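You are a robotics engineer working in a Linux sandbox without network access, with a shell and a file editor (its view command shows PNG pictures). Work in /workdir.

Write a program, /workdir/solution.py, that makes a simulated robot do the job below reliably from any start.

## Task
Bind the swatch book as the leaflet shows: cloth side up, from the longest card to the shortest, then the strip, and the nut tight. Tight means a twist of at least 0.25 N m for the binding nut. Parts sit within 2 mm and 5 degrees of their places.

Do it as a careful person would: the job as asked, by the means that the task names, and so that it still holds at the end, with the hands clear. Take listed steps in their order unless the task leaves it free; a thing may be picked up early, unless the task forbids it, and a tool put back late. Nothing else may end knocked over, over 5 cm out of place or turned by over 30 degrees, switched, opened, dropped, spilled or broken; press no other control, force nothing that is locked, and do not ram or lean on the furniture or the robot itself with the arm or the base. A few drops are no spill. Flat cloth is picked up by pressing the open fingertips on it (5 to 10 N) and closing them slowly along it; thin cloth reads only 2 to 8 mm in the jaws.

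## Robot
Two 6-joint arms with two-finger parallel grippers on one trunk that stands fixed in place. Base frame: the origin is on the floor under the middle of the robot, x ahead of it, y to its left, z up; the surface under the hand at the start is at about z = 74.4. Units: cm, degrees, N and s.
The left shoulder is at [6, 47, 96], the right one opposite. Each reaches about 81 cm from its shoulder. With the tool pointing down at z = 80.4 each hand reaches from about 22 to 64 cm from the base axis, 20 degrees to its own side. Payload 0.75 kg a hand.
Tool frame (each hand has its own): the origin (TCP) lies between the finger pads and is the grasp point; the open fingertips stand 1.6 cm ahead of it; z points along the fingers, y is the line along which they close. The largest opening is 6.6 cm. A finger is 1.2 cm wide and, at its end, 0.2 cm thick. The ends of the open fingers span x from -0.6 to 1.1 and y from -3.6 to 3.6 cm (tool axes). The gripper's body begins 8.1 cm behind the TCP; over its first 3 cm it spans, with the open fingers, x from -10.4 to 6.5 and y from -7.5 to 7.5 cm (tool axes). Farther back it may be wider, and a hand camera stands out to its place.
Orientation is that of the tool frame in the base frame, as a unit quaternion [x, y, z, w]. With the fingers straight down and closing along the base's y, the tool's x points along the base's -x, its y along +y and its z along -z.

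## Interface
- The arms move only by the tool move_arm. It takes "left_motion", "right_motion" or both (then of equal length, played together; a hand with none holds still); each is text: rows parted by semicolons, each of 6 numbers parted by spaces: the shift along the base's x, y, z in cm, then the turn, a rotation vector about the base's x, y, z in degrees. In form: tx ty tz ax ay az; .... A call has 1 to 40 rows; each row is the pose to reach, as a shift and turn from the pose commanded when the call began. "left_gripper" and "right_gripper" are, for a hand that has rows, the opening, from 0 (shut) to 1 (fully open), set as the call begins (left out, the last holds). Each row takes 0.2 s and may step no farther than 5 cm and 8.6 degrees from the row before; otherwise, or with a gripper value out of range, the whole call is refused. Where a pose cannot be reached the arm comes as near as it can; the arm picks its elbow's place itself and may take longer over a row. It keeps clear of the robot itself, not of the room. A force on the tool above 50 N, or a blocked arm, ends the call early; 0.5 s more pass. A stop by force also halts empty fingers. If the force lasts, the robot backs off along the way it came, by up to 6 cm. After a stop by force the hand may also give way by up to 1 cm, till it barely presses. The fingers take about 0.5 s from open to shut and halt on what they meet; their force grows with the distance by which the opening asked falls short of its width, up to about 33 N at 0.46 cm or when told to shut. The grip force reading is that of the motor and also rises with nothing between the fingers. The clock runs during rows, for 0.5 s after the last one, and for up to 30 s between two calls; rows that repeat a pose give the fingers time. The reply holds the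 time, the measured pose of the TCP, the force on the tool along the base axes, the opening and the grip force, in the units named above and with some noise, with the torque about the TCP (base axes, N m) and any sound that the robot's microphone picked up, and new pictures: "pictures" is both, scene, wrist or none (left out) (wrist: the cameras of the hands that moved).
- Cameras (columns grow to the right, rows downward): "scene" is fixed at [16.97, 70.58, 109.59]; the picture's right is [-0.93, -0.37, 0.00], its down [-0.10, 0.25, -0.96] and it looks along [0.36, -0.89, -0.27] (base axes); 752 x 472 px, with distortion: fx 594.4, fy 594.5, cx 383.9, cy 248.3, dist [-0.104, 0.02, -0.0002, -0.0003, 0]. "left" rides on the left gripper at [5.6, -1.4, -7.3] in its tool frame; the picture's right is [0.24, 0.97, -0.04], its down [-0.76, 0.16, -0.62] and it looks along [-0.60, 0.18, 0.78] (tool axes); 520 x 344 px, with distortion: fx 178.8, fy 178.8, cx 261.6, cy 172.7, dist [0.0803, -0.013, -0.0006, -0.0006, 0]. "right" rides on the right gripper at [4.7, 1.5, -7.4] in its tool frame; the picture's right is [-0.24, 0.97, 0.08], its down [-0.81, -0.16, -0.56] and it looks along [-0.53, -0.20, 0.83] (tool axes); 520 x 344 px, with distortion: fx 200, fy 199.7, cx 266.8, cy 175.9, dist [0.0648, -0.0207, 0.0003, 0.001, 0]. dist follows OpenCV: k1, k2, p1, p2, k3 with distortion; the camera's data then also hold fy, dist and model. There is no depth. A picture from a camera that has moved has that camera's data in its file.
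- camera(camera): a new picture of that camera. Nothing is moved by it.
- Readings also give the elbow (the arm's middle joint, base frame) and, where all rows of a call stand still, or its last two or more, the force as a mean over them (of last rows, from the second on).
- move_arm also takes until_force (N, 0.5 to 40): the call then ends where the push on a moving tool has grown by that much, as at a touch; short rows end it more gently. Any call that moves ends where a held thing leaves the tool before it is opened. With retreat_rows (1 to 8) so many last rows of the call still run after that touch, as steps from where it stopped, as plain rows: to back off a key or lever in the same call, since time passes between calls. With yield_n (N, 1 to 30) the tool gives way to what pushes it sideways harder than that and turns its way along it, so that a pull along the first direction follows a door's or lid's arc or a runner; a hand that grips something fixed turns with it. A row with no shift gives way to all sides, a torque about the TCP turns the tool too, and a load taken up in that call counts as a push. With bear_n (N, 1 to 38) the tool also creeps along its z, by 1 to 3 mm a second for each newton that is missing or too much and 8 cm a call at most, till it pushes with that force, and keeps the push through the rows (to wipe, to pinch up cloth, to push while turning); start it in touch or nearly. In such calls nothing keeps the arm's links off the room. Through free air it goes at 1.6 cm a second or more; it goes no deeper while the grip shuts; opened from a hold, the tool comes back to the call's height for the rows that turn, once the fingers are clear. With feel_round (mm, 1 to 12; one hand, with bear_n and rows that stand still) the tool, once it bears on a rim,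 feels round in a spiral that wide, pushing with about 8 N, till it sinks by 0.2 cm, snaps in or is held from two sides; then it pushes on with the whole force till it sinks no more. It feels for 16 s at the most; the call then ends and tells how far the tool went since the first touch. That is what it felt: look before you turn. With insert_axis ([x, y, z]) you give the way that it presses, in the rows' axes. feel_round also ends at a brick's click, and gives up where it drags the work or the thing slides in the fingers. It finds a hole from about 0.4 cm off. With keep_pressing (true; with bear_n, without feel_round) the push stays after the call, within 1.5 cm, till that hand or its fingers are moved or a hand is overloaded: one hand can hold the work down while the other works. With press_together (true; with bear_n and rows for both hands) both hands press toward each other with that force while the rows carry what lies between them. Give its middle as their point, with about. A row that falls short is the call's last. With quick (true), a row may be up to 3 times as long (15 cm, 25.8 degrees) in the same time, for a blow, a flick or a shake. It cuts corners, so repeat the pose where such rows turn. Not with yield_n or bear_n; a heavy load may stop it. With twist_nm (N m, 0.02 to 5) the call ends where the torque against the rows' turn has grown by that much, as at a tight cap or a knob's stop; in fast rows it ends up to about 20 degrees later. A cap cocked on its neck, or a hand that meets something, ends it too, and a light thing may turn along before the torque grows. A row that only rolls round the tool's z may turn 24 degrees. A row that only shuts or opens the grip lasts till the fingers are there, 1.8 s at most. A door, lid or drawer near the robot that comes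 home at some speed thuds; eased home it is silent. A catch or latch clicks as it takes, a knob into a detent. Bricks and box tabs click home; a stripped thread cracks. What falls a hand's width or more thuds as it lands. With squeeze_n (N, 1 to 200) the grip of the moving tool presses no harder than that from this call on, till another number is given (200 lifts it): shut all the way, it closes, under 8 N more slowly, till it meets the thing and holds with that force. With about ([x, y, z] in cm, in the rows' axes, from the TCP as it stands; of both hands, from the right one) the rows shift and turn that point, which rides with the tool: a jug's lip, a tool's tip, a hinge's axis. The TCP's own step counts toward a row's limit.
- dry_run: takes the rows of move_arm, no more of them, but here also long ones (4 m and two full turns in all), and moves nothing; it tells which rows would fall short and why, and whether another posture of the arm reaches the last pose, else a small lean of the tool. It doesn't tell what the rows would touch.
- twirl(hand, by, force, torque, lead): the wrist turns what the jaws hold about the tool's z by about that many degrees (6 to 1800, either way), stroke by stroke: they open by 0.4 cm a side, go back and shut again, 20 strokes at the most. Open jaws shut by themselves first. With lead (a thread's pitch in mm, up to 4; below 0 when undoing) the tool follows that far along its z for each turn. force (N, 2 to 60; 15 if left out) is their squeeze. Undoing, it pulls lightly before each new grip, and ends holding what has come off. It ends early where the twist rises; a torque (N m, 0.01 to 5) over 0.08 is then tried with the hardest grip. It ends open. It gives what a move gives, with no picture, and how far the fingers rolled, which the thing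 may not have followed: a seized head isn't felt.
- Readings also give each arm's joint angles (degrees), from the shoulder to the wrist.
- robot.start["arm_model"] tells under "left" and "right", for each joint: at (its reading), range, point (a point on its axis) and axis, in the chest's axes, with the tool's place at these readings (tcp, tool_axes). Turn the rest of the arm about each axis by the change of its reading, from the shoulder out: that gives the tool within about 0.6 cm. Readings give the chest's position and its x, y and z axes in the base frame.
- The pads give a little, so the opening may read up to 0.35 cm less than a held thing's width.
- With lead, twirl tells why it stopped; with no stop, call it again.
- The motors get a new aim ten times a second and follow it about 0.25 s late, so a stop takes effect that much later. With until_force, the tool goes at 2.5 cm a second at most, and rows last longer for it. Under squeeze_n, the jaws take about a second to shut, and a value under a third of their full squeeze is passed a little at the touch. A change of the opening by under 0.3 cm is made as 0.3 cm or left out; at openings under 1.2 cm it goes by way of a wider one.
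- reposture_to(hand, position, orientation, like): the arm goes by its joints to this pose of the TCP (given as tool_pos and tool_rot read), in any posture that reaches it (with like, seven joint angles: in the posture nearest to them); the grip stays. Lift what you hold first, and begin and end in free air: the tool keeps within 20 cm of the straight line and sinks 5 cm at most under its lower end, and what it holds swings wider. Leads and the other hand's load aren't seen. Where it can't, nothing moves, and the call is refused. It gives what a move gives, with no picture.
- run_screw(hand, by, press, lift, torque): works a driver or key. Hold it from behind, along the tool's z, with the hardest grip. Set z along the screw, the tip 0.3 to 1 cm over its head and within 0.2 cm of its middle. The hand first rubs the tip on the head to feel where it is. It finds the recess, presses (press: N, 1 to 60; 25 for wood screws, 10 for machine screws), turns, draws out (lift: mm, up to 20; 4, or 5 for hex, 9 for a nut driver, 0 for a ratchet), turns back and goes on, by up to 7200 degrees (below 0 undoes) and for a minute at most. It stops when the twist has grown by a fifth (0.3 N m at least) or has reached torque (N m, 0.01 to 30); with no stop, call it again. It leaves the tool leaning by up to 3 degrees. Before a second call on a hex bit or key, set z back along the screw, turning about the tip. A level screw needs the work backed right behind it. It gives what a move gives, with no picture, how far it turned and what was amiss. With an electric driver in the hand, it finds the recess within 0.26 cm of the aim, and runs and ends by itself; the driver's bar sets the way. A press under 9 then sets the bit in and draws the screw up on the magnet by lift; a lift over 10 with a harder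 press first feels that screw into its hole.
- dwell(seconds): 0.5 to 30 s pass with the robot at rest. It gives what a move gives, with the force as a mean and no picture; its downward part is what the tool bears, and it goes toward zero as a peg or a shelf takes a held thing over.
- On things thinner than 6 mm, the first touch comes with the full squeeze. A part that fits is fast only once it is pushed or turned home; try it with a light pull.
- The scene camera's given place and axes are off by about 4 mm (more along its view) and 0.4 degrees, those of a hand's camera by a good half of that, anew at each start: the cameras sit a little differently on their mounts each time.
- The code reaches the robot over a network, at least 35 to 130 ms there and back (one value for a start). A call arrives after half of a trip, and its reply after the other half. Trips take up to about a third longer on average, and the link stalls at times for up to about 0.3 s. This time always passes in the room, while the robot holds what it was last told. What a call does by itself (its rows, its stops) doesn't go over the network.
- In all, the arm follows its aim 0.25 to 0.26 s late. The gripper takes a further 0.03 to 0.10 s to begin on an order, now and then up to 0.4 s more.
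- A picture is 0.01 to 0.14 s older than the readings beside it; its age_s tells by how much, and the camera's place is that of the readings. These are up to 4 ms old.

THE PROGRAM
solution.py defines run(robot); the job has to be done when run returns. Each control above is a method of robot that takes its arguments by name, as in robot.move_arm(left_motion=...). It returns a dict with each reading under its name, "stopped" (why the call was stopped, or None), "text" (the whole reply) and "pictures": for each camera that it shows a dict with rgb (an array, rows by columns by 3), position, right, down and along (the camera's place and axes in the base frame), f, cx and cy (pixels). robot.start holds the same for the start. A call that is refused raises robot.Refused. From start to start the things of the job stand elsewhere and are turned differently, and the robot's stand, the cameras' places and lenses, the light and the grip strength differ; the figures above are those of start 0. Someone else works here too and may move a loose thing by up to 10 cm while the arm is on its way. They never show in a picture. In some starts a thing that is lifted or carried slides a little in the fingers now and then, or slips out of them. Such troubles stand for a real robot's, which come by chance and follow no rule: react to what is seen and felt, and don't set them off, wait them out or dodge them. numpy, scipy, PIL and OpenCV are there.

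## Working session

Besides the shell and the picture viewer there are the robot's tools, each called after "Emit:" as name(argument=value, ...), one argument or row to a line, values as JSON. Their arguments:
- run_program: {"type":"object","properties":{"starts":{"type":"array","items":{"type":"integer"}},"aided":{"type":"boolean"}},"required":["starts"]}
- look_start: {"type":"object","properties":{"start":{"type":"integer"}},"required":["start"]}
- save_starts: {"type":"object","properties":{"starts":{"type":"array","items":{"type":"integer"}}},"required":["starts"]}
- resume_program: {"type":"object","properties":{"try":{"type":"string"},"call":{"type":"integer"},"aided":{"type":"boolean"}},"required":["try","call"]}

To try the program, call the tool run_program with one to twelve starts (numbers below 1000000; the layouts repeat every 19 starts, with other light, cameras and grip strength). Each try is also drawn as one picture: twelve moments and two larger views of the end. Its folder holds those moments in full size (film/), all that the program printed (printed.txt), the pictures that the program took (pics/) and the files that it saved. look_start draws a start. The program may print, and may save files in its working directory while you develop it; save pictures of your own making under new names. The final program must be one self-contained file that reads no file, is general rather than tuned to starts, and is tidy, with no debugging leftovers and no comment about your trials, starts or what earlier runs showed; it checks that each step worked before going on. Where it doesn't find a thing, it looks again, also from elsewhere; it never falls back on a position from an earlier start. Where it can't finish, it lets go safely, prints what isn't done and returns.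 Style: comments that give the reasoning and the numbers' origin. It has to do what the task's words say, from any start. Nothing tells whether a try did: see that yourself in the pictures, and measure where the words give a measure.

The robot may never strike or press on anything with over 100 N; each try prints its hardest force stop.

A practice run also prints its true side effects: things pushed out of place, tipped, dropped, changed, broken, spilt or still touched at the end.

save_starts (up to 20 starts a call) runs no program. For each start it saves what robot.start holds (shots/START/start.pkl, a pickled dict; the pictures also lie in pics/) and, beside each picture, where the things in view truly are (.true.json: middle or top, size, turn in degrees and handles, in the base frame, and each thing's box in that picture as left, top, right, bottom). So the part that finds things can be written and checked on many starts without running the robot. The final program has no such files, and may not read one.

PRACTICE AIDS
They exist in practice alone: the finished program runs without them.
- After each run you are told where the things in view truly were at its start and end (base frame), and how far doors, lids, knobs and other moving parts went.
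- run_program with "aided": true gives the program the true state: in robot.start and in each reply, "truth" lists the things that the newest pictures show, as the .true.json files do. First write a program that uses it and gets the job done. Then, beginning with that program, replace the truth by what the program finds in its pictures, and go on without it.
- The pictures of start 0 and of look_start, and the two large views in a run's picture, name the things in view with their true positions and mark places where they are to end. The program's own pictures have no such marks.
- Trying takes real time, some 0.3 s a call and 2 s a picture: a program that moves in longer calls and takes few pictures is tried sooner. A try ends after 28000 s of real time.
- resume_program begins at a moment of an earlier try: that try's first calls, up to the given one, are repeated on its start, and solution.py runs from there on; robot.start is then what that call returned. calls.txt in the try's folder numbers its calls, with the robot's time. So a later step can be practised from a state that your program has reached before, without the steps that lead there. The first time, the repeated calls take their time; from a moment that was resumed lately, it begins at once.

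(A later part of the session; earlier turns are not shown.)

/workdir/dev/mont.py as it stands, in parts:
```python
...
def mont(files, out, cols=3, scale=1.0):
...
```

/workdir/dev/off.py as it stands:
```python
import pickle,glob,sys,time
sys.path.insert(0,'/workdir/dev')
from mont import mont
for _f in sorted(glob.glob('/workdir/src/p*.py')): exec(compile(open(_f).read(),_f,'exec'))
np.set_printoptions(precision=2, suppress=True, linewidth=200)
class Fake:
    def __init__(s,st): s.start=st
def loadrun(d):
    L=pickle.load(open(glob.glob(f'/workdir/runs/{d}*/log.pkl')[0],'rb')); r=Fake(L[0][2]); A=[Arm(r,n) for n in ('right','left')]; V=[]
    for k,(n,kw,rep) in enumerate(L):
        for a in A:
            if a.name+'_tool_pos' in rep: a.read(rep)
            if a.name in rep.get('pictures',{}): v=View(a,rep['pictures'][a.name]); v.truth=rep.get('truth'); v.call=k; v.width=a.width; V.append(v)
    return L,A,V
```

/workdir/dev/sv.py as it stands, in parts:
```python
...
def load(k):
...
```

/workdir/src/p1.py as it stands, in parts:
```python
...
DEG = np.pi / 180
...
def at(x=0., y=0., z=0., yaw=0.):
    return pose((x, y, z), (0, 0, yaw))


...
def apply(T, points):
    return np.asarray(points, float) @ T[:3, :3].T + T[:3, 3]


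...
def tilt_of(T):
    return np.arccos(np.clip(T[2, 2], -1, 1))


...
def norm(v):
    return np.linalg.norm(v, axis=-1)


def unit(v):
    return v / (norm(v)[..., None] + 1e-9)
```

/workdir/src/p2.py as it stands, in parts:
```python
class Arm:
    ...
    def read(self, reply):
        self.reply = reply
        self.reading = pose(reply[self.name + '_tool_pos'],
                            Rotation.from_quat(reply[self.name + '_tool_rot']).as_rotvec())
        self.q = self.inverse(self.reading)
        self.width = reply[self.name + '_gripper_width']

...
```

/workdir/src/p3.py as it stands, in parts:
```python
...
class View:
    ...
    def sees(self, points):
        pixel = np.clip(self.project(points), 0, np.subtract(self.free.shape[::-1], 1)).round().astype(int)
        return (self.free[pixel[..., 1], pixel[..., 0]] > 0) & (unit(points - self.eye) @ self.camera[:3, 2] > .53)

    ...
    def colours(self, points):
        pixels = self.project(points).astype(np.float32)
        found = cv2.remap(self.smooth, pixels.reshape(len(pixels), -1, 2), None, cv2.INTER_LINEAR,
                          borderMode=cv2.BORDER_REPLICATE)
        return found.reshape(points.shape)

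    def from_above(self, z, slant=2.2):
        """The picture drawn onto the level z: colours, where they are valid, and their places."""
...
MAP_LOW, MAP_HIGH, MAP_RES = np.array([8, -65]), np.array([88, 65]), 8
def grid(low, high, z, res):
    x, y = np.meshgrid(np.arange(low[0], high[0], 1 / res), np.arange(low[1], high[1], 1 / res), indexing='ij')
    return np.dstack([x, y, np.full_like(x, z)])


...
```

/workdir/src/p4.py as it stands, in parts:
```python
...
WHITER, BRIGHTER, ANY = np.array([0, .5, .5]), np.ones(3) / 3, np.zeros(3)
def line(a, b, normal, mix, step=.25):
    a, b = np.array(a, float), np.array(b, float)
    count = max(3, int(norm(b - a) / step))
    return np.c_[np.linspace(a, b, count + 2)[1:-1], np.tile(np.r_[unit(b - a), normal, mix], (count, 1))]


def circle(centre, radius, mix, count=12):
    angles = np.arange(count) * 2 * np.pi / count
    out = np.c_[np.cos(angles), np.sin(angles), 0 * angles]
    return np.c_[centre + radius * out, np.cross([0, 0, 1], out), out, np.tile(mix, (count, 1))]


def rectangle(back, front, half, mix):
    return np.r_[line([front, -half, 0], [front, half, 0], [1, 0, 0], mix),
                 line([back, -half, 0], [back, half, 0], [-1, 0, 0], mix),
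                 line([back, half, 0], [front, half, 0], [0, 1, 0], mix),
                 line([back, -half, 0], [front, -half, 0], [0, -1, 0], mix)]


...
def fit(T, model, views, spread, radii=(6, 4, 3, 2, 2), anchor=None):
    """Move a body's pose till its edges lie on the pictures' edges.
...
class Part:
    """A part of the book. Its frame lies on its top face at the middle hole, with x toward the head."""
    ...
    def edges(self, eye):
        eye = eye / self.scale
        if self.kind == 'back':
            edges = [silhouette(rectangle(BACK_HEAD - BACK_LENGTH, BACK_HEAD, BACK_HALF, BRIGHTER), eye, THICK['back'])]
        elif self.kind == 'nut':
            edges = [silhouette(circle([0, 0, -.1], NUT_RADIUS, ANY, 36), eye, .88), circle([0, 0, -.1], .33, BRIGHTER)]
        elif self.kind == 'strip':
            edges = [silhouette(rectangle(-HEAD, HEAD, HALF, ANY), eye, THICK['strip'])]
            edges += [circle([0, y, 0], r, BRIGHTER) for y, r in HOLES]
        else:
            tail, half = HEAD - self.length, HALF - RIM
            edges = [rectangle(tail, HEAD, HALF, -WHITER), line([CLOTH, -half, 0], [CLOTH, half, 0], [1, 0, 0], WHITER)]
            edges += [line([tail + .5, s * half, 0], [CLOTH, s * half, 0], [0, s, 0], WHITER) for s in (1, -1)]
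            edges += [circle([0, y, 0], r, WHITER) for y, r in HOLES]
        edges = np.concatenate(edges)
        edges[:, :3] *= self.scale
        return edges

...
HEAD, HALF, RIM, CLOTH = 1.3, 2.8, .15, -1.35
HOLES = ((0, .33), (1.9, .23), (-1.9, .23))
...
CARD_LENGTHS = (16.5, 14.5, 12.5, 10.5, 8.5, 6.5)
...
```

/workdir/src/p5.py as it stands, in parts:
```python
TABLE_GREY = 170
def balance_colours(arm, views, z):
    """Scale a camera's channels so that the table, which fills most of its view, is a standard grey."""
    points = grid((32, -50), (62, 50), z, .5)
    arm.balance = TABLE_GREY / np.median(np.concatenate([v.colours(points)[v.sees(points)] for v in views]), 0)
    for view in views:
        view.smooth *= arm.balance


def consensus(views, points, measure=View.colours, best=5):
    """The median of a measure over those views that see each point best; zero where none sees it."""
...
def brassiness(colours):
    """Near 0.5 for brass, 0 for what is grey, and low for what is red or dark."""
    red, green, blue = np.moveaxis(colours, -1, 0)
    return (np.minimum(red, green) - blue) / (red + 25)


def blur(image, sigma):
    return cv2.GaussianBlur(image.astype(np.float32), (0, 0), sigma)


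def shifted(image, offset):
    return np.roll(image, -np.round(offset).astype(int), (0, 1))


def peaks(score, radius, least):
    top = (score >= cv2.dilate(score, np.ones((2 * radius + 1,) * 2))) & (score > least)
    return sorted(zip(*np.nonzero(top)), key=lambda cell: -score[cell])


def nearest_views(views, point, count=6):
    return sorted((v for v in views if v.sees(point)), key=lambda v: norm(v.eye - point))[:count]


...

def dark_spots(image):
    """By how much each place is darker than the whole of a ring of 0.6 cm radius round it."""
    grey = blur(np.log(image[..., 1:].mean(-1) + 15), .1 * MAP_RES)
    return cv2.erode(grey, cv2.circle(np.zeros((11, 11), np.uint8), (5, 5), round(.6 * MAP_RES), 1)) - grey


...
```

```bash
cd /workdir && python - <<'E'
s=open('src/p5.py').read()
s=s[:s.index("def dark_spots")]+'''def whiteness(colours):
    return np.log(colours[..., 1:].mean(-1) + 15)


def sightings(view, z, scale):
    """Likely parts in one picture, as (score, kind, pose on the level z).

    A hole is darker than the whole of a ring round it. Cards and strip show three in a row, the nut one in brass.
    """
    image, valid, points = view.from_above(z, 1.9)
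    grey = blur(whiteness(image), .1 * MAP_RES)
    ring = circle([0, 0, 0], .62 * MAP_RES, ANY, 16)[:, :2]
    spots = (np.min([shifted(grey, p) for p in ring], 0) - grey) * valid
    wide, yaws, rows = cv2.dilate(spots, np.ones((3, 3))), np.arange(0, 180, 4) * DEG, []
    for yaw in yaws:
        step = at(yaw=yaw)[:2, 1] * HOLES[1][0] * scale * MAP_RES
        rows.append(np.min([spots, shifted(wide, step), shifted(wide, -step)], 0)
                    + .03 * (spots + shifted(spots, step) + shifted(spots, -step)))
    row, turn = np.max(rows, 0), yaws[np.argmax(rows, 0)]
    brass = brassiness(image)
    nut = 2 * spots * np.clip(np.sort([shifted(brass, 1.2 * p) for p in ring], 0)[4], 0, .4)
    return ([(row[c], 'plate', at(*points[c], turn[c])) for c in peaks(row, MAP_RES, .06)]
            + [(nut[c], 'nut', at(*points[c])) for c in peaks(nut, MAP_RES, .2)])


def along_ray(T, eye, views, holes):
    """Slide a sighting along its ray to where the other views see its holes too."""
    ray = (eye - T[:3, 3]) / (eye[2] - T[2, 3])
    poses = [at(*ray * dz) @ T for dz in np.arange(-2.2, 3.5, .15)]
    probes = np.array([[[x, y + v, 0] for x, v in ((0, 0), (.6, 0), (-.6, 0), (0, .6), (0, -.6))] for y in holes])
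    points = np.array([apply(P, probes) for P in poses])
    score = 0
    for view in views:
        grey = whiteness(view.colours(points))
        score = score + (np.clip(grey[..., 1:].min(2) - grey[..., 0], 0, 1) * view.sees(points[..., 0, :])).sum(1)
    return poses[np.argmax(score)]


def length_scores(T, scale, views):
    """For each card length: how sharply the colour changes at its tail, less the changes within its cloth."""
    x = np.arange(CLOTH - .7, HEAD - max(CARD_LENGTHS) - .5, -.1)
    ahead, behind = (np.log(15 + consensus(views, apply(T, [[[u + d, y, 0] for y in np.linspace(-2.2, 2.2, 7)]
                                                             for u in x] * np.array(scale)), best=3))
                     for d in (.2, -.2))
    change = np.median(norm(ahead - behind), 1)
    return np.array([np.log((change[np.abs(x - tail - .15) < .45].max() + .04) / (change[x > tail + 1].max() + .04))
                     for tail in HEAD - np.array(CARD_LENGTHS)])


def identify(kind, T, eye, scale, views):
    """Make a part of a sighting. Returns it and the share of its edges that were found."""
    part = Part('nut' if kind == 'nut' else 'strip', scale, T)
    part.T = along_ray(T, eye, views, [0] if kind == 'nut' else [y * scale for y, _ in HOLES])
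    spread = [.3, .3, .3, .03, .03, .1, 1e-5]
    if kind == 'plate':
        colour = np.median(consensus(views, apply(part.T, [[x, y, 0] for x in (-.7, .7) for y in (-1, 1)])), 0)
        part.colour = colour  #DBG
        if colour[2] > .86 * colour[0] and colour[2] > .5 * TABLE_GREY:
            options = []
            for turn in (0, np.pi):
                card = Part('card', scale, part.T @ at(yaw=turn), min(CARD_LENGTHS))
                T = fit(card.T, card.edges, views, spread, (4, 3, 2))[0]
                options += [(score, length, T) for score, length in zip(length_scores(T, scale, views), CARD_LENGTHS)]
            score, length, T = max(options, key=lambda option: option[0])
            part = Part('card', scale, T, length)
            part.colour, part.scores = colour, np.sort([o[0] for o in options])[::-1][:2]  #DBG
    part.T, _, share, _ = fit(part.T, part.edges, views, spread, (4, 3, 2, 2))
    return part, share


def find_parts(views, z, scale):
    """All loose parts in these views, as (part, share of its edges found)."""
    found = []
    for _, kind, T, eye in sorted((s + (v.eye,) for v in views for s in sightings(v, z, scale)), key=lambda s: -s[0]):
        ray = unit(T[:3, 3] - eye)
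        if all(norm(np.cross(part.T[:3, 3] - eye, ray)) > .6 or share < .5 for part, share in found):
            found.append(identify(kind, T, eye, scale, nearest_views(views, T[:3, 3])))
    return found
'''
open('src/p5.py','w').write(s)
s=open('src/p4.py').read()
s=s.replace("rectangle(tail, HEAD, HALF, -WHITER), line(","rectangle(tail, HEAD, HALF, -WHITER), line(")
s=s.replace("""            edges += [line([tail + .5""","""            # In the hand's shadow the white head may be darker than what lies behind it.
            edges[0][edges[0][:, 0] > CLOTH, 9:] = ANY
            edges += [line([tail + .5""")
open('src/p4.py','w').write(s)
E
cd dev; cat > a17.py <<'E'
from sv import *
for k in range(int(sys.argv[1]),19,2):
    A,V,T,P=load(k); z=np.median(P[:,2]); t0=time.time()
    for a in A: balance_colours(a,[v for v in V if v.arm is a],z-2)
    F=find_parts(V,z,T['back'].scale); out=[]; used=set()
    for n,t in T.items():
        if n=='back': continue
        m=[(i,p,s) for i,(p,s) in enumerate(F) if p.name==t.name and norm(p.T[:3,3]-t.T[:3,3])<.8 and (p.kind!='card' or p.T[:3,0]@t.T[:3,0]>.99)]
        used|={i for i,_,_ in m}
        if not m: out.append(n+' MISSING'); continue
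        i,p,s=max(m,key=lambda m:m[2]); out.append('%s %.2f t%d'%(n[:3],s,tilt_of(p.T)/DEG)+(' %.1f/%.1f'%tuple(p.scores) if p.kind=='card' else '')+(' %d,%.2f'%(p.colour[2],p.colour[2]/p.colour[0]) if n in('strip','cream') else ''))
    print(k,'; '.join(out),'%.0fs'%(time.time()-t0)); print('      false',len(F)-len(used),[(p.name,round(float(s),2),p.T[:2,3].round().tolist()) for i,(p,s) in enumerate(F) if i not in used and s>.42])
E
cat > two.sh <<'E'
export OMP_NUM_THREADS=1; cd /workdir/dev; python $1 0 > /tmp/o0 2>&1 & python $1 1 > /tmp/o1 2>&1; wait; cat /tmp/o0 /tmp/o1
E
sh two.sh a17.py
```

```text
0 gre 0.82 t1 2.3/0.3; cream MISSING; red 0.79 t0 1.1/0.2; gre 0.79 t1 2.9/-0.0; pur 0.81 t1 2.6/0.8; bla 0.85 t1 2.9/0.4; str 0.93 t1 68,0.51; nut 0.86 t0 8s
      false 46 [('card 6', 0.58, [37.0, 17.0]), ('nut', 0.49, [55.0, 10.0]), ('nut', 0.48, [55.0, 6.0]), ('strip', 0.6, [55.0, 10.0]), ('strip', 0.52, [55.0, 6.0])]
2 green MISSING; cre 0.63 t1 2.6/1.3 236,1.02; red 0.81 t1 1.9/0.2; gre 0.90 t1 2.5/2.1; pur 0.76 t0 1.8/0.1; bla 0.80 t1 2.9/-0.9; str 0.90 t0 110,0.82; nut 0.81 t0 8s
      false 46 [('strip', 0.47, [55.0, 4.0]), ('card 6', 0.69, [41.0, 31.0]), ('strip', 0.46, [55.0, 4.0]), ('strip', 0.47, [55.0, 4.0]), ('strip', 0.44, [55.0, 4.0]), ('strip', 0.44, [55.0, 4.0]), ('strip', 0.44, [55.0, 4.0]), ('strip', 0.44, [55.0, 4.0]), ('strip', 0.45, [55.0, 4.0]), ('strip', 0.56, [42.0, -12.0])]
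4 gre 0.77 t0 1.8/0.4; cre 0.64 t1 3.3/0.2 269,1.14; red 0.79 t1 1.8/1.0; gre 0.90 t1 2.3/0.1; pur 0.88 t0 1.7/1.1; bla 0.81 t1 2.8/-1.6; str 0.92 t0 66,0.61; nut 0.96 t0 10s
      false 54 [('card 6', 0.43, [43.0, 6.0]), ('strip', 0.55, [54.0, -31.0])]
6 gre 0.80 t0 1.0/0.4; cre 0.69 t1 1.9/-0.3 213,1.04; red 0.73 t0 1.8/0.3; gre 0.82 t0 1.9/0.3; pur 0.86 t2 3.0/0.8; bla 0.86 t1 2.6/-0.1; str 0.95 t0 73,0.62; nut 0.91 t0 9s
      false 35 [('nut', 0.52, [54.0, -27.0]), ('nut', 0.51, [52.0, -30.0]), ('strip', 0.43, [51.0, -28.0])]
8 gre 0.89 t0 1.8/0.2; cre 0.73 t0 2.3/2.0 224,1.11; red 0.83 t0 2.3/0.1; gre 0.93 t0 1.9/-0.1; pur 0.84 t0 1.8/1.1; bla 0.92 t0 3.0/1.1; str 0.99 t0 65,0.65; nut 0.86 t0 9s
      false 77 [('strip', 0.42, [53.0, 4.0]), ('strip', 0.43, [53.0, 4.0]), ('strip', 0.42, [53.0, 4.0]), ('strip', 0.43, [53.0, 4.0]), ('strip', 0.43, [53.0, 4.0]), ('strip', 0.44, [54.0, -15.0])]
10 gre 0.82 t1 1.6/0.1; cre 0.64 t2 2.5/1.0 201,1.03; red 0.79 t0 1.8/0.9; gre 0.88 t1 1.9/0.4; pur 0.79 t2 1.6/0.0; bla 0.84 t3 2.8/1.8; str 0.93 t0 75,0.60; nut 0.81 t0 8s
      false 37 [('card 6', 0.45, [44.0, -5.0]), ('card 6', 0.43, [45.0, -2.0]), ('strip', 0.47, [33.0, 47.0])]
12 green MISSING; cre 0.62 t0 1.4/0.5 169,1.01; red 0.61 t1 1.9/1.1; grey MISSING; pur 0.72 t0 1.8/0.9; bla 0.82 t0 2.9/-0.8; str 0.90 t0 64,0.59; nut 0.83 t0 8s
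      false 42 [('card 6', 0.66, [38.0, 23.0]), ('card 5', 0.79, [36.0, 13.0]), ('nut', 0.43, [47.0, -28.0]), ('strip', 0.5, [46.0, -25.0]), ('strip', 0.5, [46.0, -25.0])]
14 gre 0.66 t0 2.0/0.4; cre 0.61 t1 1.0/0.8 200,1.04; red 0.76 t0 2.0/1.0; gre 0.75 t0 2.2/1.4; pur 0.80 t0 1.3/0.2; bla 0.80 t1 2.6/0.1; str 0.95 t0 68,0.65; nut 0.87 t0 8s
      false 42 [('nut', 0.43, [32.0, 13.0]), ('strip', 0.48, [36.0, 12.0]), ('strip', 0.42, [37.0, 7.0])]
16 gre 0.88 t0 1.7/1.7; cream MISSING; red 0.85 t1 1.9/1.0; gre 0.84 t0 2.3/0.6; pur 0.84 t1 1.9/1.1; bla 0.89 t1 2.9/1.6; str 0.86 t1 121,0.76; nut 0.81 t0 11s
      false 63 [('card 4', 0.47, [29.0, -12.0]), ('card 4', 0.46, [29.0, -12.0]), ('card 4', 0.47, [29.0, -12.0]), ('nut', 0.59, [50.0, -20.0]), ('nut', 0.47, [59.0, 11.0]), ('card 4', 0.46, [29.0, -12.0]), ('nut', 0.51, [46.0, -18.0]), ('card 4', 0.45, [29.0, -12.0])]
18 gre 0.74 t0 1.3/1.3; cream MISSING; red 0.71 t1 2.2/1.0; gre 0.78 t1 2.2/0.3; pur 0.83 t1 2.6/0.9; bla 0.82 t1 2.8/1.0; str 0.95 t0 84,0.66; nut 0.90 t0 9s
      false 44 [('card 6', 0.64, [23.0, 20.0]), ('nut', 0.43, [43.0, 15.0]), ('nut', 0.46, [43.0, 11.0]), ('strip', 0.51, [43.0, 15.0])]
1 gre 0.85 t0 1.8/0.4; cre 0.67 t1 1.6/0.2 200,1.03; red 0.79 t0 2.0/0.2; gre 0.84 t0 2.1/1.3; pur 0.86 t2 1.8/-0.1; bla 0.93 t0 2.7/2.0; str 0.93 t0 56,0.57; nut 0.69 t0 11s
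      false 68 [('nut', 0.55, [52.0, -24.0]), ('card 6', 0.46, [31.0, 21.0]), ('nut', 0.59, [51.0, -27.0]), ('strip', 0.42, [38.0, 60.0]), ('strip', 0.47, [33.0, 42.0])]
3 gre 0.80 t1 2.2/0.2; cre 0.65 t0 1.7/0.1 206,1.04; red 0.79 t1 2.3/0.4; gre 0.85 t1 2.0/1.0; pur 0.72 t1 2.1/0.4; bla 0.87 t1 2.7/0.7; str 0.86 t1 86,0.63; nut 0.80 t0 6s
      false 22 [('strip', 0.44, [59.0, 4.0]), ('strip', 0.44, [59.0, 4.0]), ('nut', 0.5, [51.0, -19.0]), ('nut', 0.48, [50.0, -22.0]), ('strip', 0.43, [59.0, 4.0]), ('strip', 0.43, [59.0, 4.0]), ('strip', 0.49, [50.0, -19.0]), ('strip', 0.44, [59.0, 4.0]), ('strip', 0.49, [59.0, 19.0])]
5 gre 0.84 t0 0.6/0.3; cre 0.69 t1 2.9/-0.4 249,1.07; red 0.85 t1 2.6/0.5; gre 0.78 t0 2.5/0.4; pur 0.83 t1 1.8/0.1; bla 0.85 t1 3.2/-0.1; str 0.94 t0 61,0.58; nut 0.85 t0 9s
      false 53 [('nut', 0.6, [54.0, -33.0]), ('strip', 0.48, [50.0, -33.0])]
7 gre 0.79 t0 0.7/0.1; cre 0.63 t1 3.1/0.1 197,1.04; red 0.71 t1 2.4/0.5; gre 0.80 t1 2.3/0.1; pur 0.65 t1 1.3/0.1; bla 0.86 t1 2.9/-0.3; str 0.84 t1 63,0.56; nut 0.76 t0 7s
      false 28 []
9 gre 0.91 t0 2.0/0.6; cre 0.71 t1 1.8/1.4 219,1.06; red MISSING; gre 0.92 t1 2.6/0.0; pur 0.95 t0 2.0/0.5; bla 0.87 t0 3.0/0.3; str 0.92 t0 56,0.64; nut 0.85 t0 13s
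      false 97 [('card 4', 0.85, [34.0, -4.0]), ('strip', 0.54, [26.0, -53.0]), ('nut', 0.43, [56.0, 29.0]), ('strip', 0.5, [30.0, 28.0])]
11 gre 0.93 t1 2.0/0.3; cre 0.68 t1 2.6/-0.1 213,0.99; red 0.87 t0 2.3/0.8; gre 0.86 t0 2.3/0.3; pur 0.89 t1 1.8/0.0; bla 0.87 t1 3.1/-0.9; str 0.89 t0 78,0.69; nut 0.88 t0 17s
      false 143 [('nut', 0.57, [35.0, -37.0]), ('strip', 0.57, [36.0, -33.0]), ('strip', 0.46, [29.0, 13.0]), ('strip', 0.49, [38.0, -24.0]), ('strip', 0.44, [42.0, -24.0]), ('strip', 0.43, [42.0, -24.0]), ('strip', 0.57, [51.0, 63.0]), ('strip', 0.42, [51.0, 59.0]), ('strip', 0.46, [29.0, 13.0]), ('strip', 0.45, [29.0, 13.0]), ('strip', 0.46, [41.0, -24.0]), ('strip', 0.46, [41.0, -24.0]), ('strip', 0.45, [41.0, -24.0]), ('strip', 0.46, [41.0, -24.0])]
13 gre 0.82 t1 1.8/0.5; cre 0.67 t1 1.9/0.0 239,1.07; red 0.66 t0 1.8/1.7; gre 0.83 t0 1.7/-0.2; pur 0.78 t0 1.3/0.6; bla 0.84 t1 3.0/0.2; str 0.93 t1 79,0.58; nut 0.94 t0 9s
      false 54 [('strip', 0.49, [58.0, -17.0]), ('strip', 0.5, [59.0, -16.0]), ('strip', 0.45, [57.0, -17.0]), ('strip', 0.48, [58.0, -16.0]), ('strip', 0.44, [59.0, -15.0]), ('strip', 0.49, [58.0, -17.0]), ('strip', 0.47, [58.0, -17.0]), ('strip', 0.44, [59.0, -16.0]), ('strip', 0.43, [57.0, -18.0]), ('strip', 0.42, [64.0, -15.0])]
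15 gre 0.80 t0 1.5/0.2; cre 0.63 t1 2.1/0.5 226,1.10; red 0.78 t1 2.1/1.3; grey MISSING; pur 0.65 t1 1.0/-0.1; bla 0.87 t0 2.8/-0.5; str 0.93 t1 74,0.66; nut 0.88 t0 9s
      false 80 [('card 5', 0.61, [42.0, -12.0]), ('nut', 0.47, [33.0, -13.0]), ('strip', 0.47, [51.0, 18.0])]
17 gre 0.88 t1 2.3/0.3; cre 0.66 t0 1.8/1.0 290,1.05; red 0.77 t0 1.2/1.0; gre 0.93 t0 2.6/0.1; pur 0.81 t0 1.1/0.5; bla 0.90 t1 3.1/0.2; str 0.85 t0 91,0.76; nut 0.89 t0 9s
      false 56 [('strip', 0.44, [58.0, 5.0]), ('strip', 0.42, [58.0, 5.0]), ('strip', 0.42, [53.0, 17.0]), ('card 6', 0.44, [54.0, 13.0]), ('card 6', 0.43, [39.0, 22.0]), ('strip', 0.43, [58.0, 5.0]), ('strip', 0.42, [53.0, 17.0])]
```

```bash
cd /workdir/dev; cat > a18.py <<'E'
from sv import *
ims=[]
for k,n in ((9,'red'),(12,'grey'),(15,'grey'),(16,'cream'),(18,'green'),(5,'green'),(14,'cream'),(7,'cream')):
    A,V,T,P=load(k); z=np.median(P[:,2])
    for a in A: balance_colours(a,[v for v in V if v.arm is a],z-2)
    p=T[n]; W=nearest_views(V,p.T[:3,3]); p.T=fit(p.T,p.edges,W,[1,1,.5,.01,.01,.1,1e-5])[0]
    g=apply(p.T,grid((-18,-4),(4,4),0,16)*p.scale)
    ims.append(np.clip(consensus(W,g,best=3),0,255).astype(np.uint8))
mont(ims,'/workdir/v/a.png',8,1.4)
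E
python a18.py
```

```text
(no output)
```

View /workdir/v/a.png

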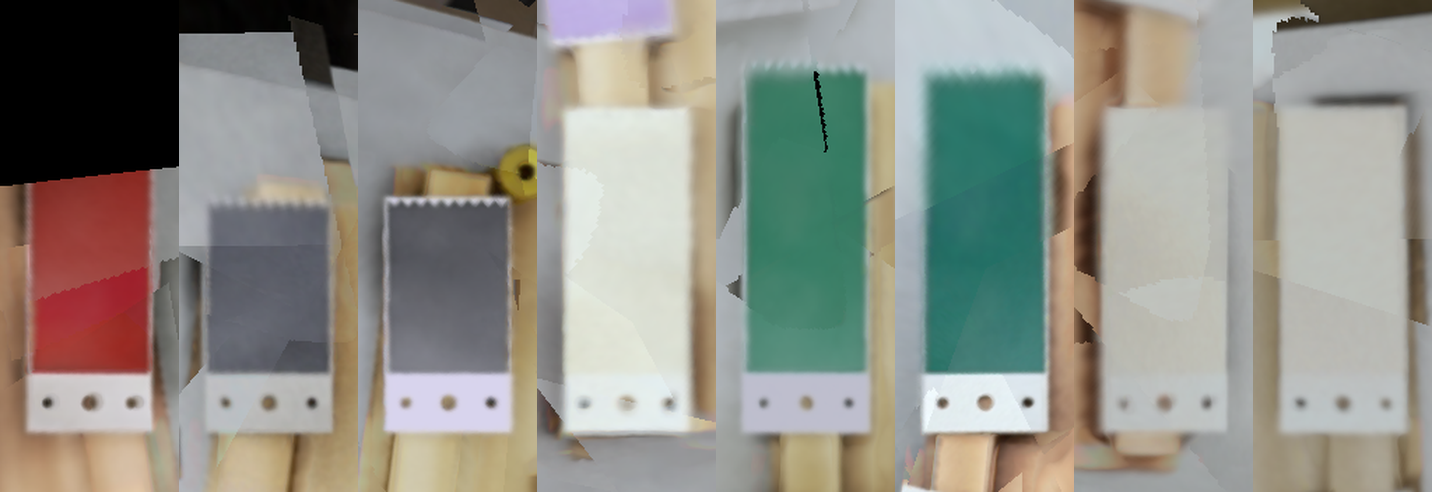

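```bash
cd /workdir && wc -l src/*.py && cat src/p1.py src/p2.py
```

```text
   65 src/p1.py
  128 src/p2.py
  136 src/p3.py
  163 src/p4.py
  151 src/p5.py
  114 src/p6.py
  757 total
import copy

import cv2
import numpy as np
from scipy.optimize import least_squares, linear_sum_assignment
from scipy.spatial.transform import Rotation

DEG = np.pi / 180


class Failed(Exception):
    """A step that could not be done."""


def pose(shift=(0, 0, 0), turn=(0, 0, 0)):
    """4 x 4 transform from a shift and a rotation vector."""
    T = np.eye(4)
    T[:3, :3] = cv2.Rodrigues(np.array(turn, float))[0]
    T[:3, 3] = shift
    return T


def at(x=0., y=0., z=0., yaw=0.):
    return pose((x, y, z), (0, 0, yaw))


def pitch(angle):
    return pose(turn=(0, angle, 0))


def inv(T):
    return np.linalg.inv(T)


def apply(T, points):
    return np.asarray(points, float) @ T[:3, :3].T + T[:3, 3]


def rotvec(T):
    return Rotation.from_matrix(T[:3, :3]).as_rotvec()


def yaw_of(T):
    return np.arctan2(-T[0, 1], T[1, 1])


def tilt_of(T):
    return np.arccos(np.clip(T[2, 2], -1, 1))


def level(T):
    return at(*T[:3, 3], yaw_of(T))


def wrap(angle):
    return (angle + np.pi) % (2 * np.pi) - np.pi


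def norm(v):
    return np.linalg.norm(v, axis=-1)


def unit(v):
    return v / (norm(v)[..., None] + 1e-9)


class Arm:
    """One arm: its kinematics, the errors of its readings, and moves that allow for its soft joints."""

    # A joint starts to move only when its aim leads it by about this much (friction).
    FRICTION = np.array([.3, .72, .42, .1, .1, .32]) * DEG

    def __init__(self, robot, name):
        self.robot, self.name = robot, name
        self.side = 1 if name == 'left' else -1
        model = robot.start['arm_model'][name]
        points = np.array(model['point'])
        self.shoulder = np.round(points[1] + robot.start['chest position'], 1)
        self.upper, self.fore = norm(points[3] - points[1]), norm(points[5] - points[3])
        self.hand = norm(model['tcp'] - points[5])
        # The upper arm is cranked: it leans by a fixed angle more than the shoulder reads.
        elbow, outward = points[3] - points[1], unit((points[5] - points[1])[:2])
        self.crank = np.arctan2(elbow[:2] @ outward, elbow[2]) - model['at'][1] * DEG
        self.limits = np.delete(model['range'], 2, axis=0) * DEG
        # Errors found by calibration: joint zeros (6), camera in the tool (3), foot of the arm (3).
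        self.errors = np.zeros(12)
        self.friction, self.drift = self.FRICTION.copy(), np.zeros(6)
        self.aim, self.balance = None, np.ones(3, np.float32)
        self.read(robot.start)
        picture = robot.start['pictures'][name]
        axes = np.array([picture['right'], picture['down'], picture['along']]).T
        self.mount = inv(self.reading) @ pose(picture['position'], rotvec(axes))

    def forward(self, q):
        return (at(*self.shoulder, q[0]) @ pitch(q[1] + self.crank) @ at(z=self.upper)
                @ pitch(q[2] - self.crank) @ at(z=self.fore, yaw=q[3])
                @ pitch(q[4]) @ at(z=self.hand, yaw=q[5]))

    def wrist(self, T):
        return T[:3, 3] - self.hand * T[:3, 2] - self.shoulder

    def inverse(self, T):
        w = self.wrist(T)
        bend = np.arccos(np.clip((w @ w - self.upper ** 2 - self.fore ** 2) / (2 * self.upper * self.fore), -1, 1))
        waist = np.arctan2(w[1], w[0])
        rise = (np.arctan2(norm(w[:2]), w[2])
                - np.arctan2(self.fore * np.sin(bend), self.upper + self.fore * np.cos(bend)))
        M = inv(at(yaw=waist) @ pitch(rise + bend)) @ T
        return np.array([waist, rise - self.crank, bend + self.crank, np.arctan2(M[1, 2], M[0, 2]),
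                         tilt_of(M), np.arctan2(M[2, 1], -M[2, 0])])

    def true_pose(self, q):
        return at(*self.errors[9:]) @ self.forward(q + self.errors[:6])

    def joints_for(self, T):
        q = self.inverse(at(*-self.errors[9:]) @ T) - self.errors[:6]
        q[5] = wrap(q[5])
        return q

    @property
    def tool(self):
        return self.true_pose(self.q)

    def spare_reach(self, T):
        """How many cm farther the wrist could go at this pose; below 0 it is out of reach."""
        bend = 16 * DEG + max(self.errors[2], 0)
        return (self.upper + self.fore) * np.cos(bend / 2) - norm(self.wrist(T) - self.errors[9:])

    def read(self, reply):
        self.reply = reply
        self.reading = pose(reply[self.name + '_tool_pos'],
                            Rotation.from_quat(reply[self.name + '_tool_rot']).as_rotvec())
        self.q = self.inverse(self.reading)
        self.width = reply[self.name + '_gripper_width']

    def sag(self, q):
        """The lead that shoulder and elbow need to carry the arm's weight: it grows with the lever."""
        lever = self.upper * np.sin(q[1] + self.crank) + self.fore * np.sin(q[1] + q[2])
        return np.array([0, -1.35 * lever / 55, -.5, 0, 0, 0]) * DEG + self.drift

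    def reposture(self, T):
        """Go by the joints to a pose as read. After it the arm's aim is known exactly."""
        self.read(self.robot.reposture_to(hand=self.name, position=T[:3, 3].tolist(),
                                          orientation=Rotation.from_matrix(T[:3, :3]).as_quat().tolist()))
        self.aim = T

    def send(self, aims, opening=None, **options):
        rows = [np.r_[T[:3, 3] - self.aim[:3, 3], rotvec(T @ inv(self.aim)) / DEG] for T in aims]
        options[self.name + '_motion'] = '; '.join(' '.join('%.4f' % v for v in row) for row in rows)
        if opening is not None:
            options[self.name + '_gripper'] = float(np.clip(opening / OPENING, 0, 1))
        self.read(self.robot.move_arm(**options))
        self.aim = aims[-1]
        if self.reply['stopped']:
            self.aim = self.forward(self.q + self.sag(self.q))
        return not self.reply['stopped']

    def move(self, goal, step=3., learn=True, **options):
        """Move the joints evenly to a true pose, each led by its friction and its load."""
        end = self.joints_for(goal)
        end[2] = max(end[2], self.crank + 12 * DEG)
        end = np.clip(end, self.limits[:, 0] + DEG, self.limits[:, 1] - DEG)
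        start, way = self.q, end - self.q
        sense = np.clip(way / (.08 * DEG), -1, 1)
        lead = sense * self.friction
        marks = [self.forward(start + way * s) for s in np.linspace(0, 1, 9)]
        count = max(max(norm(b[:3, 3] - a[:3, 3]) / step, norm(rotvec(b @ inv(a))) / (8 * DEG))
                    for a, b in zip(marks, marks[1:])) * 8
        shares = np.linspace(0, 1, int(count) + 2)
        if count > 1:
            shares = np.r_[shares[:-1], 1 - .3 * shares[1], 1]
        aims = [self.forward(q + lead + self.sag(q)) for q in start + shares[:, None] * way]
        slack = aims[0][:3, 3] - self.aim[:3, 3]
        aims[:0] = [at(*slack * s) @ self.aim for s in np.linspace(0, 1, int(norm(slack) / 4) + 2)[1:-1]]
        for i in range(0, len(aims), 20):
            if not self.send(aims[i:i + 20], **options):
                return False
        if learn:
            miss = np.clip(end - self.q, -.5 * DEG, .5 * DEG)
            self.drift += .15 * miss
            self.friction = np.clip(self.friction + .05 * miss * sense, .6 * self.FRICTION, 1.5 * self.FRICTION)
        return True

    def grip(self, opening, rows=3, **options):
        return self.send([self.aim] * rows, opening, **options)

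    def look(self):
        self.send([self.aim], pictures='wrist')
        return View(self, self.reply['pictures'][self.name])


OPENING = 6.6
DOWN = pitch(np.pi)
```

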